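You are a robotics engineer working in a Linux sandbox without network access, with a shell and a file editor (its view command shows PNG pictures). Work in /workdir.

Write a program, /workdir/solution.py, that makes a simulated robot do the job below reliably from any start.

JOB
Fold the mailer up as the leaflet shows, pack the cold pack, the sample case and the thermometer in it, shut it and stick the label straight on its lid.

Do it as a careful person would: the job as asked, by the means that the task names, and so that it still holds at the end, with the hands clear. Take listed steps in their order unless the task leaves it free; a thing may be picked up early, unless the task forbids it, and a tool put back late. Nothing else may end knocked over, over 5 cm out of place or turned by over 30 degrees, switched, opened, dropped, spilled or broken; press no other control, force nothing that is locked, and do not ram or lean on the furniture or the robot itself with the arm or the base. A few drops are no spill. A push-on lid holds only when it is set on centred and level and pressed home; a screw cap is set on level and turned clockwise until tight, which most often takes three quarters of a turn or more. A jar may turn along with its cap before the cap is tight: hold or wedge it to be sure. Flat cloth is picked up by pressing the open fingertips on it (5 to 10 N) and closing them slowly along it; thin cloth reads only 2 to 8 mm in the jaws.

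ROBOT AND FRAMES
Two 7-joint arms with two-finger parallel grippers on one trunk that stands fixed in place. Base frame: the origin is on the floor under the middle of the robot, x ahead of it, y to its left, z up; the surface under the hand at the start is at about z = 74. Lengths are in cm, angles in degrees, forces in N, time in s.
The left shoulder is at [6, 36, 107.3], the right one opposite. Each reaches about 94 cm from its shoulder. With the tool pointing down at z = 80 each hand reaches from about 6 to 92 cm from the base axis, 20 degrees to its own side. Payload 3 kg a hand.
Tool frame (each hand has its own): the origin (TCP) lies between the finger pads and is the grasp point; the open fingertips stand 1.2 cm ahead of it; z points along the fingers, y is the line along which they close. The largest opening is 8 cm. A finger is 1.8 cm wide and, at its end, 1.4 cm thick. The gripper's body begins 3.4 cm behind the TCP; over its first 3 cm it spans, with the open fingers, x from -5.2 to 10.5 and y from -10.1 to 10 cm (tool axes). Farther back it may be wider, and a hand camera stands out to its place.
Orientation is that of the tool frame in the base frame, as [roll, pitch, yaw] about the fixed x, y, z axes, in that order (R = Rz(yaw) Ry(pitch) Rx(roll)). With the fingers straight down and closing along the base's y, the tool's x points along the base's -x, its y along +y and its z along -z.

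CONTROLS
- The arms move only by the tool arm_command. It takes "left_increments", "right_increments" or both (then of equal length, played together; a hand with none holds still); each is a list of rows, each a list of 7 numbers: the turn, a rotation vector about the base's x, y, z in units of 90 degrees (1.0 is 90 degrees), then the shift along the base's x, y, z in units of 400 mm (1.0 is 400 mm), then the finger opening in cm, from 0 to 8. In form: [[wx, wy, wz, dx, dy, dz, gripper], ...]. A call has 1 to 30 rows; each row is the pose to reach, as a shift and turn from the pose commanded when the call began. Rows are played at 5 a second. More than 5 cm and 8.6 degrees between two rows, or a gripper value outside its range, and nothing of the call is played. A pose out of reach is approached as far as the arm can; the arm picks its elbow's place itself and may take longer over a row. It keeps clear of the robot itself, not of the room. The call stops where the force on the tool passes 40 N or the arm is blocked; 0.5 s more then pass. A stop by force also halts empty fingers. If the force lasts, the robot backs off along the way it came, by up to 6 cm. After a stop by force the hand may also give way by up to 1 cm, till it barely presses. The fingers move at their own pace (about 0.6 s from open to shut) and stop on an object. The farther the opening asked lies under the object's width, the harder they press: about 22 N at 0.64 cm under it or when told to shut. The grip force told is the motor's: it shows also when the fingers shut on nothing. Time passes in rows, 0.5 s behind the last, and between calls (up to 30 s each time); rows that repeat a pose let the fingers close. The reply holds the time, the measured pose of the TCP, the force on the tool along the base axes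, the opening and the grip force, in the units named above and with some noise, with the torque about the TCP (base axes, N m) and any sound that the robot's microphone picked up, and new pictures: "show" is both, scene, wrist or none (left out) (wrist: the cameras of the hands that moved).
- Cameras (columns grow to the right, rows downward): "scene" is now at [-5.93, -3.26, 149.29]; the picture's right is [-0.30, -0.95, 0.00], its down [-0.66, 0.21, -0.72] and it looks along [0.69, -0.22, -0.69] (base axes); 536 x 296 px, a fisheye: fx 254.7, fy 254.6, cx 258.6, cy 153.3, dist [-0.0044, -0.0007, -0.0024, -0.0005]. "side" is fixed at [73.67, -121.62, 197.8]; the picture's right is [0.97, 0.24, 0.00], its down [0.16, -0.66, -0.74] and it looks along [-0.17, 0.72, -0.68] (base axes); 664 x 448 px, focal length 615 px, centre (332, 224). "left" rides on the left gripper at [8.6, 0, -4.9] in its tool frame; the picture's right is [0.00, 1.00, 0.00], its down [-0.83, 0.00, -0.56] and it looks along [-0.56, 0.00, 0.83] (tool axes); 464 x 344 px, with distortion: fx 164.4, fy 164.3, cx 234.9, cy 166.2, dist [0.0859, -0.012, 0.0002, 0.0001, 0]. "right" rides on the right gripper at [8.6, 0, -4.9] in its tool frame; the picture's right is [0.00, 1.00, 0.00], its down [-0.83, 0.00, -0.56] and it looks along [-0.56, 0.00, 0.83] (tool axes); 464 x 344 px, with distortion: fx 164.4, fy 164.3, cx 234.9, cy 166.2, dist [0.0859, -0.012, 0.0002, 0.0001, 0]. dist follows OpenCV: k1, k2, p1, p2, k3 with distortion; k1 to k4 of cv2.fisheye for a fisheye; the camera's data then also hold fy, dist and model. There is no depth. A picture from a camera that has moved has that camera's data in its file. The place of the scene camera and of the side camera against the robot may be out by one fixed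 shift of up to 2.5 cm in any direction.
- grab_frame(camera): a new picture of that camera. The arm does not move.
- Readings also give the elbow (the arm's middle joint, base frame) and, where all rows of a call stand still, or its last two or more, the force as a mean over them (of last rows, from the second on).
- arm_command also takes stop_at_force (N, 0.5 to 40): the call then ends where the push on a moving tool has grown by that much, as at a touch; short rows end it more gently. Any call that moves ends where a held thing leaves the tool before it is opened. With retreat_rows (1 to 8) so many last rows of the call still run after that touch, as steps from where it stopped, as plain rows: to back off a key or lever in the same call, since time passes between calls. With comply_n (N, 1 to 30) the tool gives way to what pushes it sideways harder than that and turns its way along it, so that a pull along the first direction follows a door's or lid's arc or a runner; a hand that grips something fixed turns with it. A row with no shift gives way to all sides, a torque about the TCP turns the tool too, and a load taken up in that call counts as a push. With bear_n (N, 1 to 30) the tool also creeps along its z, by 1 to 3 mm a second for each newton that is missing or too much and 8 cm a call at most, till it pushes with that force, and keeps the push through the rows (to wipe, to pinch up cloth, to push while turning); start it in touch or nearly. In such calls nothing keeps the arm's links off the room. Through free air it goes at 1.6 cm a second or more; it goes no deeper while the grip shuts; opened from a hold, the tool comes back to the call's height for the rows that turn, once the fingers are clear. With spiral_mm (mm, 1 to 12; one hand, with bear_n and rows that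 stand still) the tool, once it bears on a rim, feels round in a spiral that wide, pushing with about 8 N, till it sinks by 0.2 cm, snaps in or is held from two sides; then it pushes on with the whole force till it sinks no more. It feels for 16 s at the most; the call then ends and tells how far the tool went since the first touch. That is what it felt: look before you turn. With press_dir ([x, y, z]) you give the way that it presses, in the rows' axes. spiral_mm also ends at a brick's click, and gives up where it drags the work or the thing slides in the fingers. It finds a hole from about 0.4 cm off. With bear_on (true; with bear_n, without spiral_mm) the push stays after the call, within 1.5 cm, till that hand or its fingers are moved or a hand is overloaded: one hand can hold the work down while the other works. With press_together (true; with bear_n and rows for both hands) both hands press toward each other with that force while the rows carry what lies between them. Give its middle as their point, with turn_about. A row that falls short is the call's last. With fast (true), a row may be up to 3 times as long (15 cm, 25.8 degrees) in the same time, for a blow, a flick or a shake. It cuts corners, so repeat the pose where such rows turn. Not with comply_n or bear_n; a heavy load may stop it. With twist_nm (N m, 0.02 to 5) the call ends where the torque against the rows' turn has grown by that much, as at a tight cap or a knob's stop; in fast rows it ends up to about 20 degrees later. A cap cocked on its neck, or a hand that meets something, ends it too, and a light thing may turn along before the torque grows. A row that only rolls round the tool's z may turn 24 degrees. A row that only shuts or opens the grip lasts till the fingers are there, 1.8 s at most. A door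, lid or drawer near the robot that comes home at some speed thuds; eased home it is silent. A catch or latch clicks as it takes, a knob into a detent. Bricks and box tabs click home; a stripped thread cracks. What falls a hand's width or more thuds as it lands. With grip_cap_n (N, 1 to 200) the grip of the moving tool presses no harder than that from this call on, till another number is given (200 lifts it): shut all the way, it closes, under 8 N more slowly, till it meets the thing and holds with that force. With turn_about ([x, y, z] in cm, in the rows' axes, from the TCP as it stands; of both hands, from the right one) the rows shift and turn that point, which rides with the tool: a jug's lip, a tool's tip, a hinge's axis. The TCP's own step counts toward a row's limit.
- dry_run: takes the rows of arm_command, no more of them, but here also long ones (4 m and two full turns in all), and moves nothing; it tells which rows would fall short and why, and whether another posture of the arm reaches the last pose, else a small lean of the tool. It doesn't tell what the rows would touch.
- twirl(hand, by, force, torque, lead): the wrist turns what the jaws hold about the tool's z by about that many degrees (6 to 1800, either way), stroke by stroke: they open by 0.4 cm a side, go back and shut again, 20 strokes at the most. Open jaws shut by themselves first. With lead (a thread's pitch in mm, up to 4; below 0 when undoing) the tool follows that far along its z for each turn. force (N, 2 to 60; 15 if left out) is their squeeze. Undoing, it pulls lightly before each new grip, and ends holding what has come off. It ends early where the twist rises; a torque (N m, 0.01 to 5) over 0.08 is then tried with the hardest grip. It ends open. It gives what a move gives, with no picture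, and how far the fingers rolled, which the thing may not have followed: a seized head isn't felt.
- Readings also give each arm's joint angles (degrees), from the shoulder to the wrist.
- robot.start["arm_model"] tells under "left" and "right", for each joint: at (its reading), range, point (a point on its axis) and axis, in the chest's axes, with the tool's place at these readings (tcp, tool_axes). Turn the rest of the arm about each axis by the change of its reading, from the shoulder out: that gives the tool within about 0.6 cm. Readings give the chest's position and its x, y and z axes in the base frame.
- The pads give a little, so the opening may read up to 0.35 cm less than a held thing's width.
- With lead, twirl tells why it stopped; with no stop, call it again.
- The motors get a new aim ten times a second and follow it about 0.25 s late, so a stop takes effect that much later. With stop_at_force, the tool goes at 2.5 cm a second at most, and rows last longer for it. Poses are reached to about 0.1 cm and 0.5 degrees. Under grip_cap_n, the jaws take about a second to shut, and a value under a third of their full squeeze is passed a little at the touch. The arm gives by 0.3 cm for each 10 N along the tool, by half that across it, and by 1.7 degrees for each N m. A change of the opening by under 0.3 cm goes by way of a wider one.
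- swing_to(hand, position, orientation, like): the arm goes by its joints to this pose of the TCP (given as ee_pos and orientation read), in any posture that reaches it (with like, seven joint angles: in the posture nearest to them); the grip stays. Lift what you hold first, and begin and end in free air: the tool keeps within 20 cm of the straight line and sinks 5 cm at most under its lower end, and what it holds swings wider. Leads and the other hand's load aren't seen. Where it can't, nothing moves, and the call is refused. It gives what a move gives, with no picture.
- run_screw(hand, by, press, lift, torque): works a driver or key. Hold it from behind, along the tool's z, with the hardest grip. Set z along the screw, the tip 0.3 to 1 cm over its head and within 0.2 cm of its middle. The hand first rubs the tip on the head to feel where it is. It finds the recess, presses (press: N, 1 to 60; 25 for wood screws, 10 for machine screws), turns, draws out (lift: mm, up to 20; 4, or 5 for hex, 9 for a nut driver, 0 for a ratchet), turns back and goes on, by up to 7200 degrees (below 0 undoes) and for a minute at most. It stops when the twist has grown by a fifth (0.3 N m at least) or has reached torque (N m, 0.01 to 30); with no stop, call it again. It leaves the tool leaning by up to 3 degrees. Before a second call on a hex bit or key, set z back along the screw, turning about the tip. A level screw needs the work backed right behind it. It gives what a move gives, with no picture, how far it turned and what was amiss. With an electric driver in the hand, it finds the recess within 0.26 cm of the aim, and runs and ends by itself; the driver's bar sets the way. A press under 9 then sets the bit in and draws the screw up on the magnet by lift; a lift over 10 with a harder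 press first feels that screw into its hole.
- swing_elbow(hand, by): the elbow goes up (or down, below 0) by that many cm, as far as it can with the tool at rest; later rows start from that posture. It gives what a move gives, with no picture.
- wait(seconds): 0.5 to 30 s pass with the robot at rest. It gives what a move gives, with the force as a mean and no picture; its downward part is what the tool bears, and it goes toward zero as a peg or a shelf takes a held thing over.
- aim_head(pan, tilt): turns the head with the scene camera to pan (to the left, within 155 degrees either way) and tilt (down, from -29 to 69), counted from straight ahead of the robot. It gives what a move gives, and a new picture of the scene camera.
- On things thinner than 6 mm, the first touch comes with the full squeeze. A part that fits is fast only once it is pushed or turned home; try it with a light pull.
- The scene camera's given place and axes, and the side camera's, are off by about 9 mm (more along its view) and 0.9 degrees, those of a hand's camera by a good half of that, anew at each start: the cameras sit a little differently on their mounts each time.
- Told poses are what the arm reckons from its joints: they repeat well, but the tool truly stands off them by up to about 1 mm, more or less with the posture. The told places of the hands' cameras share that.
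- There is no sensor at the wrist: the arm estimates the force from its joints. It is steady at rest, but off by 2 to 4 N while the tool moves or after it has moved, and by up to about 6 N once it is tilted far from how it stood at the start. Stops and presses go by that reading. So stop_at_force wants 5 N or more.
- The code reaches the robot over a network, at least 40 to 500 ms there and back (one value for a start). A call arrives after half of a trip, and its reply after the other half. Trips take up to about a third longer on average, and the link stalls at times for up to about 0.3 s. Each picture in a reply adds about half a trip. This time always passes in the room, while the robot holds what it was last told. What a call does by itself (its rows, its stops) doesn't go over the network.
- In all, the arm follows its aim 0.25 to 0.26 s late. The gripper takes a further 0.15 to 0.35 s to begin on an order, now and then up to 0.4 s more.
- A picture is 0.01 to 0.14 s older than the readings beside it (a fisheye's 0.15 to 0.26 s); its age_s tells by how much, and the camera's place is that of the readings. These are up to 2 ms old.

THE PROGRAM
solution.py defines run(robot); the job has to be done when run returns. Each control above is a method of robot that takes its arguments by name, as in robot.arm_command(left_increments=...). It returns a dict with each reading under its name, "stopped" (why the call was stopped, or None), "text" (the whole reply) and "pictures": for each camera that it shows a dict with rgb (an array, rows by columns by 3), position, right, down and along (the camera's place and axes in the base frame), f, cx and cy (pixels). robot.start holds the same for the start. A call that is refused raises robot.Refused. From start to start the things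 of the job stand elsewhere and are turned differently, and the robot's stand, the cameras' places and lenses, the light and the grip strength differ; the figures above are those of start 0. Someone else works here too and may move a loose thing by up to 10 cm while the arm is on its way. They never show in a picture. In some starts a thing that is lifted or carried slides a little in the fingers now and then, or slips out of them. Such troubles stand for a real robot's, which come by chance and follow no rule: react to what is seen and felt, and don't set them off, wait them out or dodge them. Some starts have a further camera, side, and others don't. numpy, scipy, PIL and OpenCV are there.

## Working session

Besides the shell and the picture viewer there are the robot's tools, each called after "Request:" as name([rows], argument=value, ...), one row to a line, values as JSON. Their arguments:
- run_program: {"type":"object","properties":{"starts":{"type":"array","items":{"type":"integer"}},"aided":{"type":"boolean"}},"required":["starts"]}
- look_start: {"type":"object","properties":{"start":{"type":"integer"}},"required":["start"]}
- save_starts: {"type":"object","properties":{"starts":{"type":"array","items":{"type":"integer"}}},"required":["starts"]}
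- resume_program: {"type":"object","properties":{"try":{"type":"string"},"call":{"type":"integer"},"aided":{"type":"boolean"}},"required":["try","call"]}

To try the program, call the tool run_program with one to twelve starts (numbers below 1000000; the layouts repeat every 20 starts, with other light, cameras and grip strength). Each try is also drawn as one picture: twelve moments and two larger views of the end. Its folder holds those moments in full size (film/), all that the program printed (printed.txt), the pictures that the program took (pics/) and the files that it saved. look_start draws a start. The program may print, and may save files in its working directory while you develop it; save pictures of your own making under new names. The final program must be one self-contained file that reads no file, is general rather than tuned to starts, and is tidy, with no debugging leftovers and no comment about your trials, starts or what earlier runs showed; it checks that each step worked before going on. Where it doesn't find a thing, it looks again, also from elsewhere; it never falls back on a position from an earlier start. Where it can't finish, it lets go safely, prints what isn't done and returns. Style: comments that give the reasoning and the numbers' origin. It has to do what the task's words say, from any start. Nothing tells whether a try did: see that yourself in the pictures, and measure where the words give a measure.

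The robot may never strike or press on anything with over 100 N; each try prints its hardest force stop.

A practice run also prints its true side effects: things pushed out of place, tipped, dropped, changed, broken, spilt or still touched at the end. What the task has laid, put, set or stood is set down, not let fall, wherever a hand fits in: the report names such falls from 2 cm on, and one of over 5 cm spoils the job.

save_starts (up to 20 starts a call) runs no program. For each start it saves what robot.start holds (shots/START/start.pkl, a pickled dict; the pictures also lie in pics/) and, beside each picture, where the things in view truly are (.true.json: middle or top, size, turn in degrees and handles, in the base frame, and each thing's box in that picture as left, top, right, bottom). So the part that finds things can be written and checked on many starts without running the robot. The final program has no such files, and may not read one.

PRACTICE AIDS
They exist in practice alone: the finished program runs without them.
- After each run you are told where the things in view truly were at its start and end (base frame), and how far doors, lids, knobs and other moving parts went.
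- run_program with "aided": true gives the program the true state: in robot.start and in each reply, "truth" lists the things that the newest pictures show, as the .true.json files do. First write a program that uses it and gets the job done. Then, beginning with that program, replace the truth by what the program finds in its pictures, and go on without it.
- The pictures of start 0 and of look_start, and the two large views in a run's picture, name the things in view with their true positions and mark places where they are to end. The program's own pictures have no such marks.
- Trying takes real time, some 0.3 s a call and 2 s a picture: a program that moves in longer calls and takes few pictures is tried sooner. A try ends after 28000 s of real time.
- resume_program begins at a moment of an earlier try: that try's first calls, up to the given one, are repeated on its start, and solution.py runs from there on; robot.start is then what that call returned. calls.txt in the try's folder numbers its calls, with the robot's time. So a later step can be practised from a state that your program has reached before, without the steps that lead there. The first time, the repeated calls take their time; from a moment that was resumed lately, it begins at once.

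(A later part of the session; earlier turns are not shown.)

```bash
cd /workdir; ls; ls src dev; cat dev/b.sh; cat src/p0_geo.py src/p1_model.py
```

```text
dev
pics
runs
shots
solution.py
src
start0
dev:
am.py
arm.py
b.sh
cam.py
e1.py
e10.py
e11.py
e12.py
e13.py
e14.py
e15.py
e16.py
e17.py
e18.py
e19.py
e2.py
e20.py
e21.py
e3.py
e4.py
e5.py
e6.py
e7.py
e8.py
e9.py
last.sh
lay.py
lg.sh
lib0.py
mk.sh
model.py
mont.py
off.py
ops.py
ops2.py
ops3.py
ops4.py
ops5.py
ops6.py
t1.py
t10.py
t2.py
t3.py
t4.py
t5.py
t6.py
t7.py
t8.py
t9.py

src:
am.py
dbg.py
p0_geo.py
p1_model.py
p2_vision.py
p3_rig.py
x1.py
#!/bin/bash
cd /workdir/src; cat "$@" > ../solution.py
"""Fold a roll-end mailer, pack it, shut it and label it, with two arms and their hand cameras.

Lengths are in cm, angles in degrees, forces in N. Most poses are written in the mailer's own
frame: u to its right, v to its back (the lid's side), z up from the table, with the origin under
the middle of its floor. Azimuths in that frame: 0 right, 90 back, 180 left, -90 front.
"""
import itertools
from collections import namedtuple

import cv2
import numpy as np
from scipy.optimize import least_squares
from scipy.spatial.transform import Rotation

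# ------------------------------------------------------------------------------------ geometry

HANDS = ('left', 'right')
OTHER = {'left': 'right', 'right': 'left'}
SIGN = {'left': -1, 'right': 1}   # the sign of u on that hand's side
TABLE_Z = 74.0                    # from the task's text
TIP = 1.2                         # the fingertips stand this far ahead of the TCP
FINGER = 1.4                      # a fingertip's thickness
HALF_WIDTH = 0.875                # half of its width
X, Y, Z = np.eye(3)

Pose = namedtuple('Pose', 'tip R grip')   # the point between the fingertips, tool axes, opening


class Failed(Exception):
    """A step did not work. It may be tried again after a fresh look."""


def sind(a):
    return np.sin(np.radians(a))


def cosd(a):
    return np.cos(np.radians(a))


def unit(a):
    return np.array([cosd(a), sind(a)])


def wrap(a, period=360):
    return (a + period / 2) % period - period / 2


def rot(axis, angle):
    x, y, z = axis
    k = np.array([[0, -z, y], [z, 0, -x], [-y, x, 0]])
    return np.eye(3) + sind(angle) * k + (1 - cosd(angle)) * k @ k


def turn_between(a, b):
    """The rotation vector (degrees) that takes axes a to axes b."""
    return Rotation.from_matrix(b @ a.T).as_rotvec(degrees=True)


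def axes(camera, toward=0.0, lean=0.0):
    """Tool axes: fingers down, camera at one azimuth, the hand leaning toward another."""
    return rot([-sind(toward), cosd(toward), 0], lean) @ rot(Z, camera) @ np.diag([1., -1, -1])


def mirrored(hand, camera, toward=0.0, lean=0.0):
    """axes() as written for the right hand, mirrored for the left one."""
    if hand == 'left':
        camera, toward = 180 - camera, 180 - toward
    return axes(camera, toward, lean)


def low_corner(R):
    """How far the lowest corner of the shut fingertips lies under their middle."""
    return HALF_WIDTH * abs(R[2, 0]) + FINGER * abs(R[2, 1])


class Frame:
    """A thing's own frame, given in the robot's base frame."""

    def __init__(self, x, y, yaw, z=TABLE_Z):
        self.origin = np.array([x, y, z], float)
        self.yaw = float(yaw)
        self.R = rot(Z, yaw)

    def place(self):
        return np.array([*self.origin[:2], self.yaw])

    def point(self, p):
        return self.origin + np.asarray(p, float) @ self.R.T

    def local(self, p):
        return (np.asarray(p, float) - self.origin) @ self.R

    def pose(self, tip, R, grip=0.0):
        return Pose(self.point(tip), self.R @ R, grip)

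    def hinged(self, v, angle, z=0.0):
        """This frame turned about the line along u through (v, z); above 0 its back goes up."""
        frame = Frame(0, 0, self.yaw)
        frame.R = self.R @ rot(X, angle)
        frame.origin = self.point([0, v, z]) - frame.R @ [0, v, z]
        return frame


BASE = Frame(0, 0, 0)


# ---------------------------------------------------------------------- the things and their sizes
# All sizes were measured in hand-camera pictures of the things.

CARD = 0.3          # the card's thickness; creases turn about its middle
HALF_DEPTH = 6.4    # from the middle of the floor to the front and back creases
LID = 12.45         # from the lid's hinge to the tuck's crease
TUCK = 5.85
LID_TOP = 6.5       # the shut lid's height
ITEMS = {'cold pack': (5.0, 9.0, 1.8), 'sample case': (5.2, 10.0, 2.0), 'thermometer': (3.2, 7.0, 1.6)}
LABEL = (7.0, 9.5, 0.02)
LABEL_Z = TABLE_Z + 7.5   # the top of the feeder


def rect(u0, u1, v0, v1):
    return np.array([(u0, v0), (u1, v0), (u1, v1), (u0, v1)], float)


FEEDER = rect(-6, 6, -2.3, 9.5)   # in the label's frame; the label's front end hangs over it


def blank_panels():
    """name: (parent, a point of the crease, its axis, outline in the flat blank)."""
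    ear = np.array([(10, 6.65), (16, 6.65), (16, 10.9), (13.6, 12.2), (10, 12.5)])
    wing = np.array([(9.17, 13), (10.6, 13.4), (12.4, 14.9), (13.9, 17), (14.65, 19.1), (14.55, 22.65),
                     (9.17, 24.6)])
    inner = np.array([(17.3, -6.1), (23.5, -5.8), (23.5, 5.8), (17.3, 6.1)])
    tuck = np.array([(-8.8, 25.15), (8.8, 25.15), (8.6, 29.7), (7.2, 30.9), (-7.2, 30.9), (-8.6, 29.7)])
    panels = {'floor': (None, 0 * X, X, rect(-10.3, 10.3, -6.4, 6.4)),
              'front': ('floor', -6.4 * Y, -X, rect(-10, 10, -12.65, -6.4)),
              'back': ('floor', 6.4 * Y, X, rect(-10, 10, 6.4, 12.7)),
              'lid': ('back', 12.7 * Y, X, rect(-9.17, 9.17, 12.7, 25.15)),
              'tuck': ('lid', 25.15 * Y, X, tuck)}
    for side, s in SIGN.items():
        for name, parent, u, outline in (
                ('front ear', 'front', 10, ear * [1, -1]), ('back ear', 'back', 10, ear),
                ('outer', 'floor', 10.3, rect(10.3, 16.63, -6.4, 6.4)),
                ('top', side + ' outer', 16.63, rect(16.63, 17.3, -6.1, 6.1)),
                ('inner', side + ' top', 17.3, inner), ('wing', 'lid', 9.17, wing)):
            panels[f'{side} {name}'] = (parent, s * u * X, -s * Y, outline * [s, 1])
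    return panels


PANELS = blank_panels()


def slab(outline, height):
    return np.array([(u, v, z) for z in (0, height) for u, v in outline])


SLABS = {name: slab(panel[3], CARD) for name, panel in PANELS.items()}


def mailer_shape(folds):
    """The corners of each panel, for creases folded by these angles."""
    placed = {None: (np.eye(3), np.zeros(3))}
    for name, (parent, point, axis, _) in PANELS.items():
        R, shift = placed[parent]
        turned = R @ rot(axis, folds[name]) if folds.get(name) else R
        placed[name] = turned, shift + (R - turned) @ (point + Z * CARD / 2)
    return [SLABS[name] @ placed[name][0].T + placed[name][1] for name in PANELS]


def block_shape(size):
    return [slab(rect(-size[0] / 2, size[0] / 2, -size[1] / 2, size[1] / 2), size[2])]


def hand_shape(opening):
    """Fingers, body and camera as blocks in tool axes, from the fingertips (task text)."""
    def block(x0, x1, y0, y1, near, far):
        return slab(rect(x0, x1, y0, y1), near - far) - near * Z
    half = opening / 2
    blocks = [block(-2, 2, -10.1, 10.1, 4.6, 7), block(-5.2, 3.2, -10.3, 10.3, 7, 14),
              block(3, 11.3, -2.1, 2.1, 6.9, 11.6)]
    for s in (-1, 1):
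        blocks += [block(-0.9, 0.9, s * half, s * (half + 1.5), 0, 2),
                   np.r_[block(-0.9, 0.9, s * half, s * (half + 1.5), 1, 2),
                         block(-1.1, 1.1, s * half, s * (half + 2.7), 3.6, 4.8)]]
    return blocks
```

```bash
cd /workdir; cat src/p2_vision.py src/p3_rig.py src/dbg.py src/x1.py; wc src/am.py; cat dev/off.py
```

```text
# -------------------------------------------------------------------------------------- seeing

CAMERA_AT = np.array([8.6, 0, -4.9])        # a hand camera in tool axes, from the task's text
CAMERA_ALONG = np.array([-0.56, 0, 0.83])


def ramp(x, zero, one):
    return np.clip((x - zero) / (one - zero), 0, 1)


def sample(image, pixels):
    pixels = pixels.astype(np.float32)
    return cv2.remap(image, pixels[..., 0], pixels[..., 1], cv2.INTER_LINEAR)


def fill(size, parts):
    """The mask that convex parts cover, each given by the pixels of its corners."""
    mask = np.zeros(size, np.uint8)
    for corners in parts:
        cv2.fillConvexPoly(mask, cv2.convexHull((corners * 8).astype(np.int32)), 1, shift=3)
    return mask


class View:
    """One hand-camera picture, undistorted, with the robot's own parts masked."""

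    def __init__(self, picture, hand, rig):
        self.hand = hand
        self.focal = np.array([picture['f'], picture.get('fy', picture['f'])])
        self.centre = np.array([picture['cx'], picture['cy']])
        self.told = (np.array([picture[k] for k in ('right', 'down', 'along')]),
                     np.array(picture['position'], float))
        self.set_mount(rig.mount[hand])
        matrix = np.vstack([np.c_[np.diag(self.focal), self.centre], Z])
        rgb = cv2.undistort(np.asarray(picture['rgb'], np.float32), matrix,
                            np.array(picture.get('dist', [0] * 5), float))
        self.rgb = cv2.GaussianBlur(rgb, (0, 0), 0.9)
        self.size = rgb.shape[:2]
        hidden = fill(self.size, self.pixels([p for p in rig.shape() if self.depth(p).min() > 1]))
        hidden |= rgb.max(2) == 0
        hidden[[0, -1]] = hidden[:, [0, -1]] = 1
        self.clear = 1 - cv2.dilate(hidden, np.ones((11, 11))).astype(np.float32)
        self.set_cast(rig.cast[hand])

    def set_mount(self, mount):
        """Corrects the told camera by a shift and a turn in its own axes."""
        R, position = self.told
        self.R = Rotation.from_rotvec(mount[3:], degrees=True).as_matrix() @ R
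        self.position = position + mount[:3] @ R

    def tints(self):
        """log(red / green), log(green / blue) and log(green); the 6 calms the noise of the dark."""
        r, g, b = np.log(self.rgb + 6).transpose(2, 0, 1)
        return np.dstack([r - g, g - b, g])

    def set_cast(self, cast):
        """Rates each pixel (0 to 1) for each material, by its tints against the table top's.

        Measured that way, whatever the light and camera: card (0.33, 0.15), white paper
        (0.17, -0.15), the cold pack (-0.33, -0.47) and the sample case (0.72, 0.7).
        """
        red, warm, light = (self.tints() - cast).astype(np.float32).transpose(2, 0, 1)
        orange = ramp(red, 0.48, 0.58) * ramp(warm, 0.2, 0.35)
        card = ramp(red, 0.1, 0.24) * ramp(red + 0.5 * warm, 0.14, 0.27) * (1 - orange)
        blue = ramp(red, -0.08, -0.2) * ramp(warm, -0.15, -0.3)
        grey = ramp(red, 0.05, 0.12) * ramp(warm, 0.02, -0.05) * (1 - card)
        dark = ramp(light, -0.7, -1.0) * (1 - card) * (1 - orange) * (1 - blue)
        self.rating = {'card': card, 'cold pack': blue, 'sample case': orange,
                       'thermometer': np.maximum(grey, dark),
                       'paper': grey * ramp(light, -0.35, -0.05),
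                       'table': ramp(red, 0.12, 0.05) * (1 - blue) * (1 - dark)}

    def depth(self, points):
        return (points - self.position) @ self.R[2]

    def project(self, points):
        seen = (points - self.position) @ self.R.T
        return seen[..., :2] / np.maximum(seen[..., 2:], 1) * self.focal + self.centre

    def pixels(self, shape, frame=None):
        points = np.concatenate(shape)
        pixels = self.project(points if frame is None else frame.point(points))
        ends = list(itertools.accumulate(map(len, shape)))
        return [pixels[a:b] for a, b in zip([0] + ends, ends)]

    def votes(self, material):
        return (2 * self.rating[material] - 1) * self.clear

    def outline(self, parts):
        """Points along the parts' joint outline: (corner, next corner, share of the way), normals."""
        corners = np.concatenate(parts)
        spots, first = [], 0
        for part in parts:
            hull = first + cv2.convexHull(part.astype(np.float32), returnPoints=False).ravel()
            first += len(part)
            for a, b in zip(hull, np.roll(hull, -1)):
                count = min(int(np.linalg.norm(corners[b] - corners[a]) / 3), 300)
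                spots += [(a, b, (k + 0.5) / count) for k in range(count)]
        spots = np.reshape(spots, (-1, 3))
        along = corners[spots[:, 1].astype(int)] - corners[spots[:, 0].astype(int)]
        normals = along[:, ::-1] * [1, -1] / np.linalg.norm(along, axis=1, keepdims=True)
        if len(spots):
            across = on_outline(corners, spots)[:, None] + normals[:, None] * np.c_[[-3, 2, 4]]
            keep = ((sample(fill(self.size, parts), across[:, 1:]).max(1) == 0)
                    & (sample(self.clear, across).min(1) > 0.9))
            spots, normals = spots[keep], normals[keep]
        return spots, normals

    def edges(self, points, normals, material, reach):
        """How far along each normal the material really ends (pixels), and where it does so."""
        steps = np.arange(-reach - 3, reach + 3.1, 0.5)
        across = points[:, None] + normals[:, None] * steps[:, None]
        rating, rgb = sample(self.rating[material], across), sample(self.rgb, across)
        drop = (rating[:, :-12] - rating[:, 12:]) * sample(self.clear, across)[:, 6:-6]
        slope = np.linalg.norm(rgb[:, 7:-5] - rgb[:, 5:-7], axis=2)
        steps = steps[6:-6]
        score = np.maximum(drop, 0) ** 2 * slope
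        best = np.argmax(np.sqrt(score) * (1 - 0.5 * (steps / reach) ** 2), 1)
        weight = score ** 2 * (np.abs(steps - steps[best, None]) <= 1.5) + 1e-9
        return weight @ steps / weight.sum(1), drop[np.arange(len(best)), best] > 0.4


def on_outline(corners, spots):
    a, b = corners[spots[:, 0].astype(int)], corners[spots[:, 1].astype(int)]
    return a + spots[:, 2:] * (b - a)


def fit_outline(views, material, draw, guess, spread, reaches=(9, 6, 4, 3)):
    """Adjusts numbers till the outlines that draw() makes of them lie on the pictures' edges.

    spread tells how far each number may be off its guess. Returns the numbers, and the share of
    the outline that lies within 2 pixels of an edge.
    """
    values = guess = np.array(guess, float)
    share = 0
    for reach in reaches:
        matches, total = [], 0
        for k, (view, parts) in enumerate(zip(views, draw(values))):
            spots, normals = view.outline(parts)
            total += len(spots)
            if len(spots):
                points = on_outline(np.concatenate(parts), spots)
                offset, found = view.edges(points, normals, material, reach)
                matches.append((k, spots[found], normals[found],
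                                ((points * normals).sum(1) + offset)[found]))
        if sum(len(match[1]) for match in matches) < 8:
            return guess, 0

        def misses(values):
            corners = [np.concatenate(parts) for parts in draw(values)]
            return np.concatenate([(on_outline(corners[k], spots) * normals).sum(1) - edge
                                   for k, spots, normals, edge in matches])

        def cost(values):   # Cauchy's loss on the edges, since some of them are false ones
            miss, scale = misses(values), reach / 3
            return np.r_[np.sign(miss) * scale * np.sqrt(np.log1p((miss / scale) ** 2)),
                         2 * (values - guess) / spread]
        values = least_squares(cost, values, x_scale=spread, max_nfev=12).x
        share = np.sum(np.abs(misses(values)) < 2) / total
    return values, share


def search(view, material, shape, places, z=TABLE_Z, step=2.0):
    """The (x, y, yaw) at which a shape covers most of its material, starting from some places."""
    votes = view.votes(material)[::2, ::2]

    def score(place):
        return votes[fill(votes.shape, [p / 2 for p in view.pixels(shape, Frame(*place, z))]) > 0].sum()

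    def climb(place):
        for size in (step, step / 2, step / 4):
            for _ in range(10):
                best = max((place + np.multiply(move, size) for move in
                            itertools.product((0, -1, 1), (0, -1, 1), (0, -4, 4))), key=score)
                if np.array_equal(best, place):
                    break
                place = best
        return place
    return max(map(climb, sorted(map(np.array, places), key=score)[-3:]), key=score)


def around(place, reach, step, turns):
    shifts = np.arange(-reach, reach + 0.01, step)
    return [place + np.array(move) for move in itertools.product(shifts, shifts, turns)]


# ---------------------------------------------------------------------------------------- arms

class Rig:
    """Moves the hands to absolute poses; the robot itself only takes steps from its last aim."""

    def __init__(self, robot):
        self.robot = robot
        self.reading = robot.start
        self.model = robot.start['arm_model']
        self.mount = {hand: np.zeros(6) for hand in HANDS}   # each camera's error, once measured
        self.cast = {hand: np.zeros(3) for hand in HANDS}    # the table top's tints in each camera
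        self.aim = {hand: self.pose(hand) for hand in HANDS}

    def pose(self, hand):
        R = Rotation.from_euler('xyz', self.reading[hand + '_orientation'], degrees=True).as_matrix()
        return Pose(self.reading[hand + '_ee_pos'] + TIP * R[:, 2], R, self.opening(hand))

    def opening(self, hand):
        return self.reading[hand + '_opening']

    def force(self, hand):
        return np.array(self.reading[hand + '_contact_force'])

    def joints(self, hand):
        return np.array(self.reading[hand + '_joint angles'])

    def forward(self, hand, joints):
        """The fingertips' place, the tool axes and a point on each joint, by the arm's model."""
        model = self.model[hand]
        R, shift, points = np.eye(3), np.array(self.reading['chest position']), []
        for point, axis, angle in zip(np.array(model['point']), model['axis'], joints - model['at']):
            points.append(R @ point + shift)
            R = R @ rot(axis, angle)
            shift = points[-1] - R @ point
        R, tcp = R @ np.transpose(model['tool_axes']), R @ model['tcp'] + shift
        return tcp + TIP * R[:, 2], R, np.array(points)

    def shape(self):
        """Blocks round both hands and forearms, which hide things from the cameras."""
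        blocks = []
        for hand in HANDS:
            pose, joints = self.pose(hand), self.forward(hand, self.joints(hand))[2]
            blocks += [pose.tip + block @ pose.R.T for block in hand_shape(pose.grip)]
            line = [pose.tip - 18 * pose.R[:, 2], *joints[:2:-1]]
            ball = 7.5 * np.r_[np.eye(3), -np.eye(3)]
            blocks += [np.r_[a + ball, b + ball] for a, b in zip(line, line[1:])]
        return blocks

    def solve(self, hand, pose, seed):
        """Joint angles for a pose, near the seed with the elbow up, and how far they miss it."""
        low, high = np.transpose(self.model[hand]['range'])
        seed = np.clip(seed, low + 1, high - 1)

        def miss(joints):
            tip, R, _ = self.forward(hand, joints)
            return np.r_[tip - pose.tip, 0.2 * turn_between(R, pose.R),
                         0.0003 * (joints - seed), 0.003 * joints[2]]
        found = least_squares(miss, seed, bounds=(low, high), max_nfev=60)
        return found.x, np.linalg.norm(found.fun[:6])

    def sync(self, hand):
        self.aim[hand] = self.pose(hand)._replace(grip=self.aim[hand].grip)

    def rows(self, ways, step, turn):
        """Cuts the hands' ways into rows of at most `step` cm and `turn` degrees, kept in time."""
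        count = max(map(len, ways.values()))
        ways = {h: [self.aim[h]] + way + way[-1:] * (count - len(way)) for h, way in ways.items()}
        rows = []
        for i in range(count):
            legs = {h: (way[i], way[i + 1], turn_between(way[i].R, way[i + 1].R))
                    for h, way in ways.items()}
            parts = int(np.ceil(max(max(np.linalg.norm(b.tip - a.tip) / step,
                                        np.linalg.norm(w) / turn, 1) for a, b, w in legs.values())))
            for k in np.arange(1, parts + 1) / parts:
                rows.append({h: Pose(a.tip + k * (b.tip - a.tip),
                                     Rotation.from_rotvec(k * w, degrees=True).as_matrix() @ a.R, b.grip)
                             for h, (a, b, w) in legs.items()})
        return rows

    def play(self, rows, **options):
        """One call of the robot. Returns why it stopped, if it did."""
        for hand in rows[0]:
            start = self.aim[hand]
            options[hand + '_increments'] = [
                [*turn_between(start.R, p.R) / 90,
                 *(p.tip - start.tip - TIP * (p.R - start.R)[:, 2]) / 40, float(np.clip(p.grip, 0, 8))]
                for p in (row[hand] for row in rows)]
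        self.reading = self.robot.arm_command(**options)
        self.aim.update(rows[-1])
        if self.reading['stopped']:
            for hand in HANDS:   # a stop makes both arms aim where they stand
                self.sync(hand)
        return self.reading['stopped']

    def together(self, ways, step=4.0, turn=8.0, rest=0, carrying=False):
        """Moves hands through lists of poses, then lets them rest for some rows."""
        rows = self.rows(ways, step, turn)
        rows += rows[-1:] * rest
        restarts = 0
        while rows:
            call = rows[:30]
            stopped = self.play(call)
            if stopped and 'left the tool' in stopped and not carrying and restarts < 6:
                # Card that turns between the fingers reads as a lost load: go on from there.
                restarts += 1
                rows = rows[int(np.argmin([self.distance(row) for row in call])):]
                continue
            if stopped:
                raise Failed('the arm stopped: ' + stopped)
            if 'out of reach' in self.reading['text']:
                short = self.distance(call[-1])
                for hand in ways:
                    if f'{hand} hand out of reach' in self.reading['text']:
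                        self.sync(hand)
                if short > 1:
                    raise Failed('a pose is out of reach')
            rows = rows[30:]

    def distance(self, row):
        """How far the hands are from a row; 5 degrees count as 1 cm."""
        return max(np.linalg.norm(p.tip - self.pose(h).tip)
                   + np.linalg.norm(turn_between(p.R, self.pose(h).R)) / 5 for h, p in row.items())

    def move(self, hand, *poses, **pace):
        self.together({hand: list(poses)}, **pace)

    def shift(self, hand, by, **pace):
        self.move(hand, self.aim[hand]._replace(tip=self.aim[hand].tip + by), **pace)

    def rise(self, hand, height):
        self.shift(hand, Z * max(0, TABLE_Z + height - self.aim[hand].tip[2]))

    def draw_back(self, hand, by):
        self.shift(hand, -by * self.aim[hand].R[:, 2])

    def grip(self, hand, opening):
        self.move(hand, self.aim[hand]._replace(grip=opening), rest=3)
        return self.opening(hand)

    def touch(self, hand, depth):
        """Lowers the hand till it feels 5 N; returns the fingertips' height, or None."""
        down = self.aim[hand]._replace(tip=self.aim[hand].tip - depth * Z)
        rows = self.rows({hand: [down]}, 0.08, 8)   # a stop comes 0.25 s late: 1 mm at this pace
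        for i in range(0, len(rows), 30):
            if self.play(rows[i:i + 30], stop_at_force=5):
                return self.pose(hand).tip[2] - TABLE_Z
        return None

    def trim(self, hand, pose):
        """Moves to a pose and takes out the millimetre by which the arm may miss it."""
        self.move(hand, pose, step=0.15)
        for _ in range(2):
            error = pose.tip - self.pose(hand).tip
            if abs(error[2]) > 0.025 or np.linalg.norm(error) > 0.07:
                self.shift(hand, error, step=0.15)

    def swing(self, hand, pose, joints):
        self.reading = self.robot.swing_to(
            hand=hand, position=(pose.tip - TIP * pose.R[:, 2]).tolist(), like=joints.tolist(),
            orientation=Rotation.from_matrix(pose.R).as_euler('xyz', degrees=True).tolist())
        self.aim[hand] = pose._replace(grip=self.aim[hand].grip)
        if self.reading['stopped']:
            self.sync(hand)
            raise Failed('the arm stopped: ' + self.reading['stopped'])

    def home(self, hand):
        """Parks a hand on its own side, above the raised lid's height, with its elbow up."""
        pose = BASE.pose([45, -31 * SIGN[hand], 27], axes(180), self.aim[hand].grip)
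        self.move(hand, self.aim[hand]._replace(tip=pose.tip))
        self.swing(hand, pose, self.solve(hand, pose, [7, -15, 0, 150, 0, 45, 7])[0])

    def look(self, hand):
        self.reading = {**self.reading, **self.robot.grab_frame(camera=hand)}
        return View(self.reading['pictures'][hand], hand, self)

    def look_at(self, hand, target, azimuth, pitch, distance):
        """Takes a picture of a point. The camera looks straight down at a pitch of 34 degrees."""
        R = axes(azimuth, azimuth + 180, pitch)
        camera = target - distance * R @ CAMERA_ALONG
        self.move(hand, Pose(camera - R @ (CAMERA_AT - TIP * Z), R, self.aim[hand].grip), rest=1)
        return self.look(hand)


# ---- development only ----
import pickle, traceback, builtins
def log(*a):
    with open('log.txt','a') as f: f.write(' '.join(map(str,a))+'\n')
def print(*a): log('PRINT',*a)
def fm(a,n=1): return ','.join(f'{x:.{n}f}' for x in np.ravel(a))
TRUTH={}; NEW={}; COUNT=[0,0]
def short(n): return ''.join(w[0] for w in n.split()[1:]).upper()
class Spy:
    def __init__(s,r):
        s.r=r; s.start=dict(r.start); s.Refused=r.Refused; s.note(r.start)
        s.start.setdefault('arm_model',AM)
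    def note(s,r):
        if r.get('truth'):
            NEW.clear(); NEW.update({t['name']:t for t in r['truth']}); TRUTH.update(NEW)
    def __getattr__(s,n):
        def f(**k):
            COUNT[1]+=1
            r=getattr(s.r,n)(**k); s.note(r)
            if n!='grab_frame':
                extra=[l for l in r['text'].split('\n') if not l.startswith(('clock','left_','right_','chest','head pan','left joints allow','right joints allow','stops so far')) and 'as was asked' not in l]
                if extra: log('   TEXT',n,str(extra)[:230])
            return r
        return f
_look=Rig.look
def look(s,hand):
    NEW.clear(); v=_look(s,hand); COUNT[0]+=1
    r=dict(s.reading); r['truth']=list(NEW.values()); r['mount']=s.mount; r['hand']=hand
    pickle.dump(r,open(f'k{COUNT[0]:03d}.pkl','wb'))
    return v
Rig.look=look
def say(g,tag,F=None,hands=HANDS):
    F=F or BASE
    log(f'  ({tag})',' '.join(f"{h[0]}:{fm(F.local(g.pose(h).tip),2)} f{fm(g.force(h)@F.R,0)} o{g.opening(h)} q{fm(g.joints(h)[[2,4,5,6]],0)}" for h in hands))
CAMERA_AT=np.array([8.6,0,-4.9]); CAMERA_ALONG=np.array([-.56,0,.83])
def View(*a): return None
def run(robot):
    g=Rig(Spy(robot))
    def M(): t=TRUTH['mailer']; return Frame(*t['centre'][:2],t['yaw'])
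    for h in HANDS: g.home(h)
    C=M().point([0,6,0])
    for h in ('right','left'):
        s=SIGN[h]
        g.look_at(h,BASE.point([48,-10*s,0]),180,30,48)
        for az,p,d in ((180-40*s,10,34),(180+90*s,15,36),(180+160*s,5,34)):
            g.look_at(h,C,az,p,d)
        g.home(h)
        if h=='right':
            t=TRUTH['label']; g.look_at(h,np.array(t['centre']),180,30,24); g.home(h)
    h='left'
    g.look_at(h,BASE.point([46,32,0]),180,30,42)
    for n in ('cold pack','sample case','thermometer'):
        t=TRUTH[n]; w,l,hh=t['size']; W=Frame(*t['centre'][:2],0); az=(t['yaw']+90-100)%180+100
        if t['centre'][1]>42: continue
        A=axes(az)
        try:
            g.move(h,W.pose([0,0,9],A,8),rest=1); g.look(h); t=TRUTH[n]
            if np.linalg.norm(W.origin[:2]-t['centre'][:2])>.5: log('moved',n); continue
            g.move(h,W.pose([0,0,4],A,w+2),W.pose([0,0,hh-1.1],A,w+2),step=2); o=g.grip(h,0); gf=g.reading['left_grip_force']
            g.move(h,W.pose([0,0,4],A),W.pose([0,-3,4],A),W.pose([0,0,4],A),W.pose([0,0,hh-1],A),step=.3,carrying=True)
            log(n,o,gf,g.opening(h))
        except Failed as e: log(n,'FAIL',e); say(g,'',W,[h])
        g.grip(h,w+1); g.rise(h,12)
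    g.home(h); h='right'; F=M(); A=axes(180,-90,15)
    g.move(h,Pose(C+[0,0,14],A,0)); g.look(h); F=M(); C=F.point([0,6,0])
    g.move(h,Pose(C+[0,0,1.2],A,0)); z=g.touch(h,1.5); g.shift(h,-.1*Z); say(g,'press',F,[h])
    try: g.shift(h,np.array([-4,0,0]),step=.3)
    except Failed as e: log(e)
    say(g,'slid',F,[h]); g.rise(h,14); g.look(h); log('slide',fm(M().place()-F.place()),z)
   1  180 1435 src/am.py
"""offline helpers"""
import sys,pickle,glob,os,time
for f in sorted(glob.glob('/workdir/src/p[0-9]*.py')): exec(compile(open(f).read(),f,'exec'))
exec(open('/workdir/src/am.py').read())
def fm(a,n=1): return ','.join(f'{x:.{n}f}' for x in np.ravel(a))
class Dummy: pass
def load(path,mount=None,cast=None):
    r=pickle.load(open(path,'rb')); d=Dummy(); r.setdefault('arm_model',AM); d.start=r; g=Rig(d)
    g.mount=mount or r.get('mount',g.mount); g.cast=cast or r.get('cast',g.cast)
    v=View(r['pictures'][r['hand']],r['hand'],g); v.T={t['name']:t for t in r['truth']}; v.rig=g; v.r=r
    return v
def tf(v,n='mailer',z=74): t=v.T[n]; return Frame(*t['centre'][:2],t['yaw'],z)
def show(v,parts=(),k=1,mat=None):
    im=np.clip(v.rgb*(125/v.rgb.mean()),0,255).astype('u1')[:,:,::-1] if mat is None else np.dstack([v.rating[m]*255 for m in mat]).astype('u1')
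    im=cv2.resize((im*(.5+.5*v.clear[...,None])).astype('u1'),None,fx=k,fy=k,interpolation=cv2.INTER_CUBIC)
    for p in parts: cv2.polylines(im,[cv2.convexHull((((p+.5)*k-.5)*8).astype('i4'))],True,(0,255,255),1,cv2.LINE_AA,3)
    return im
def mont(ims,c,path='/workdir/pics/m.png'):
    ims=list(ims); ims+=[ims[0]*0]*(-len(ims)%c); cv2.imwrite(path,np.vstack([np.hstack(ims[i:i+c]) for i in range(0,len(ims),c)]))
```

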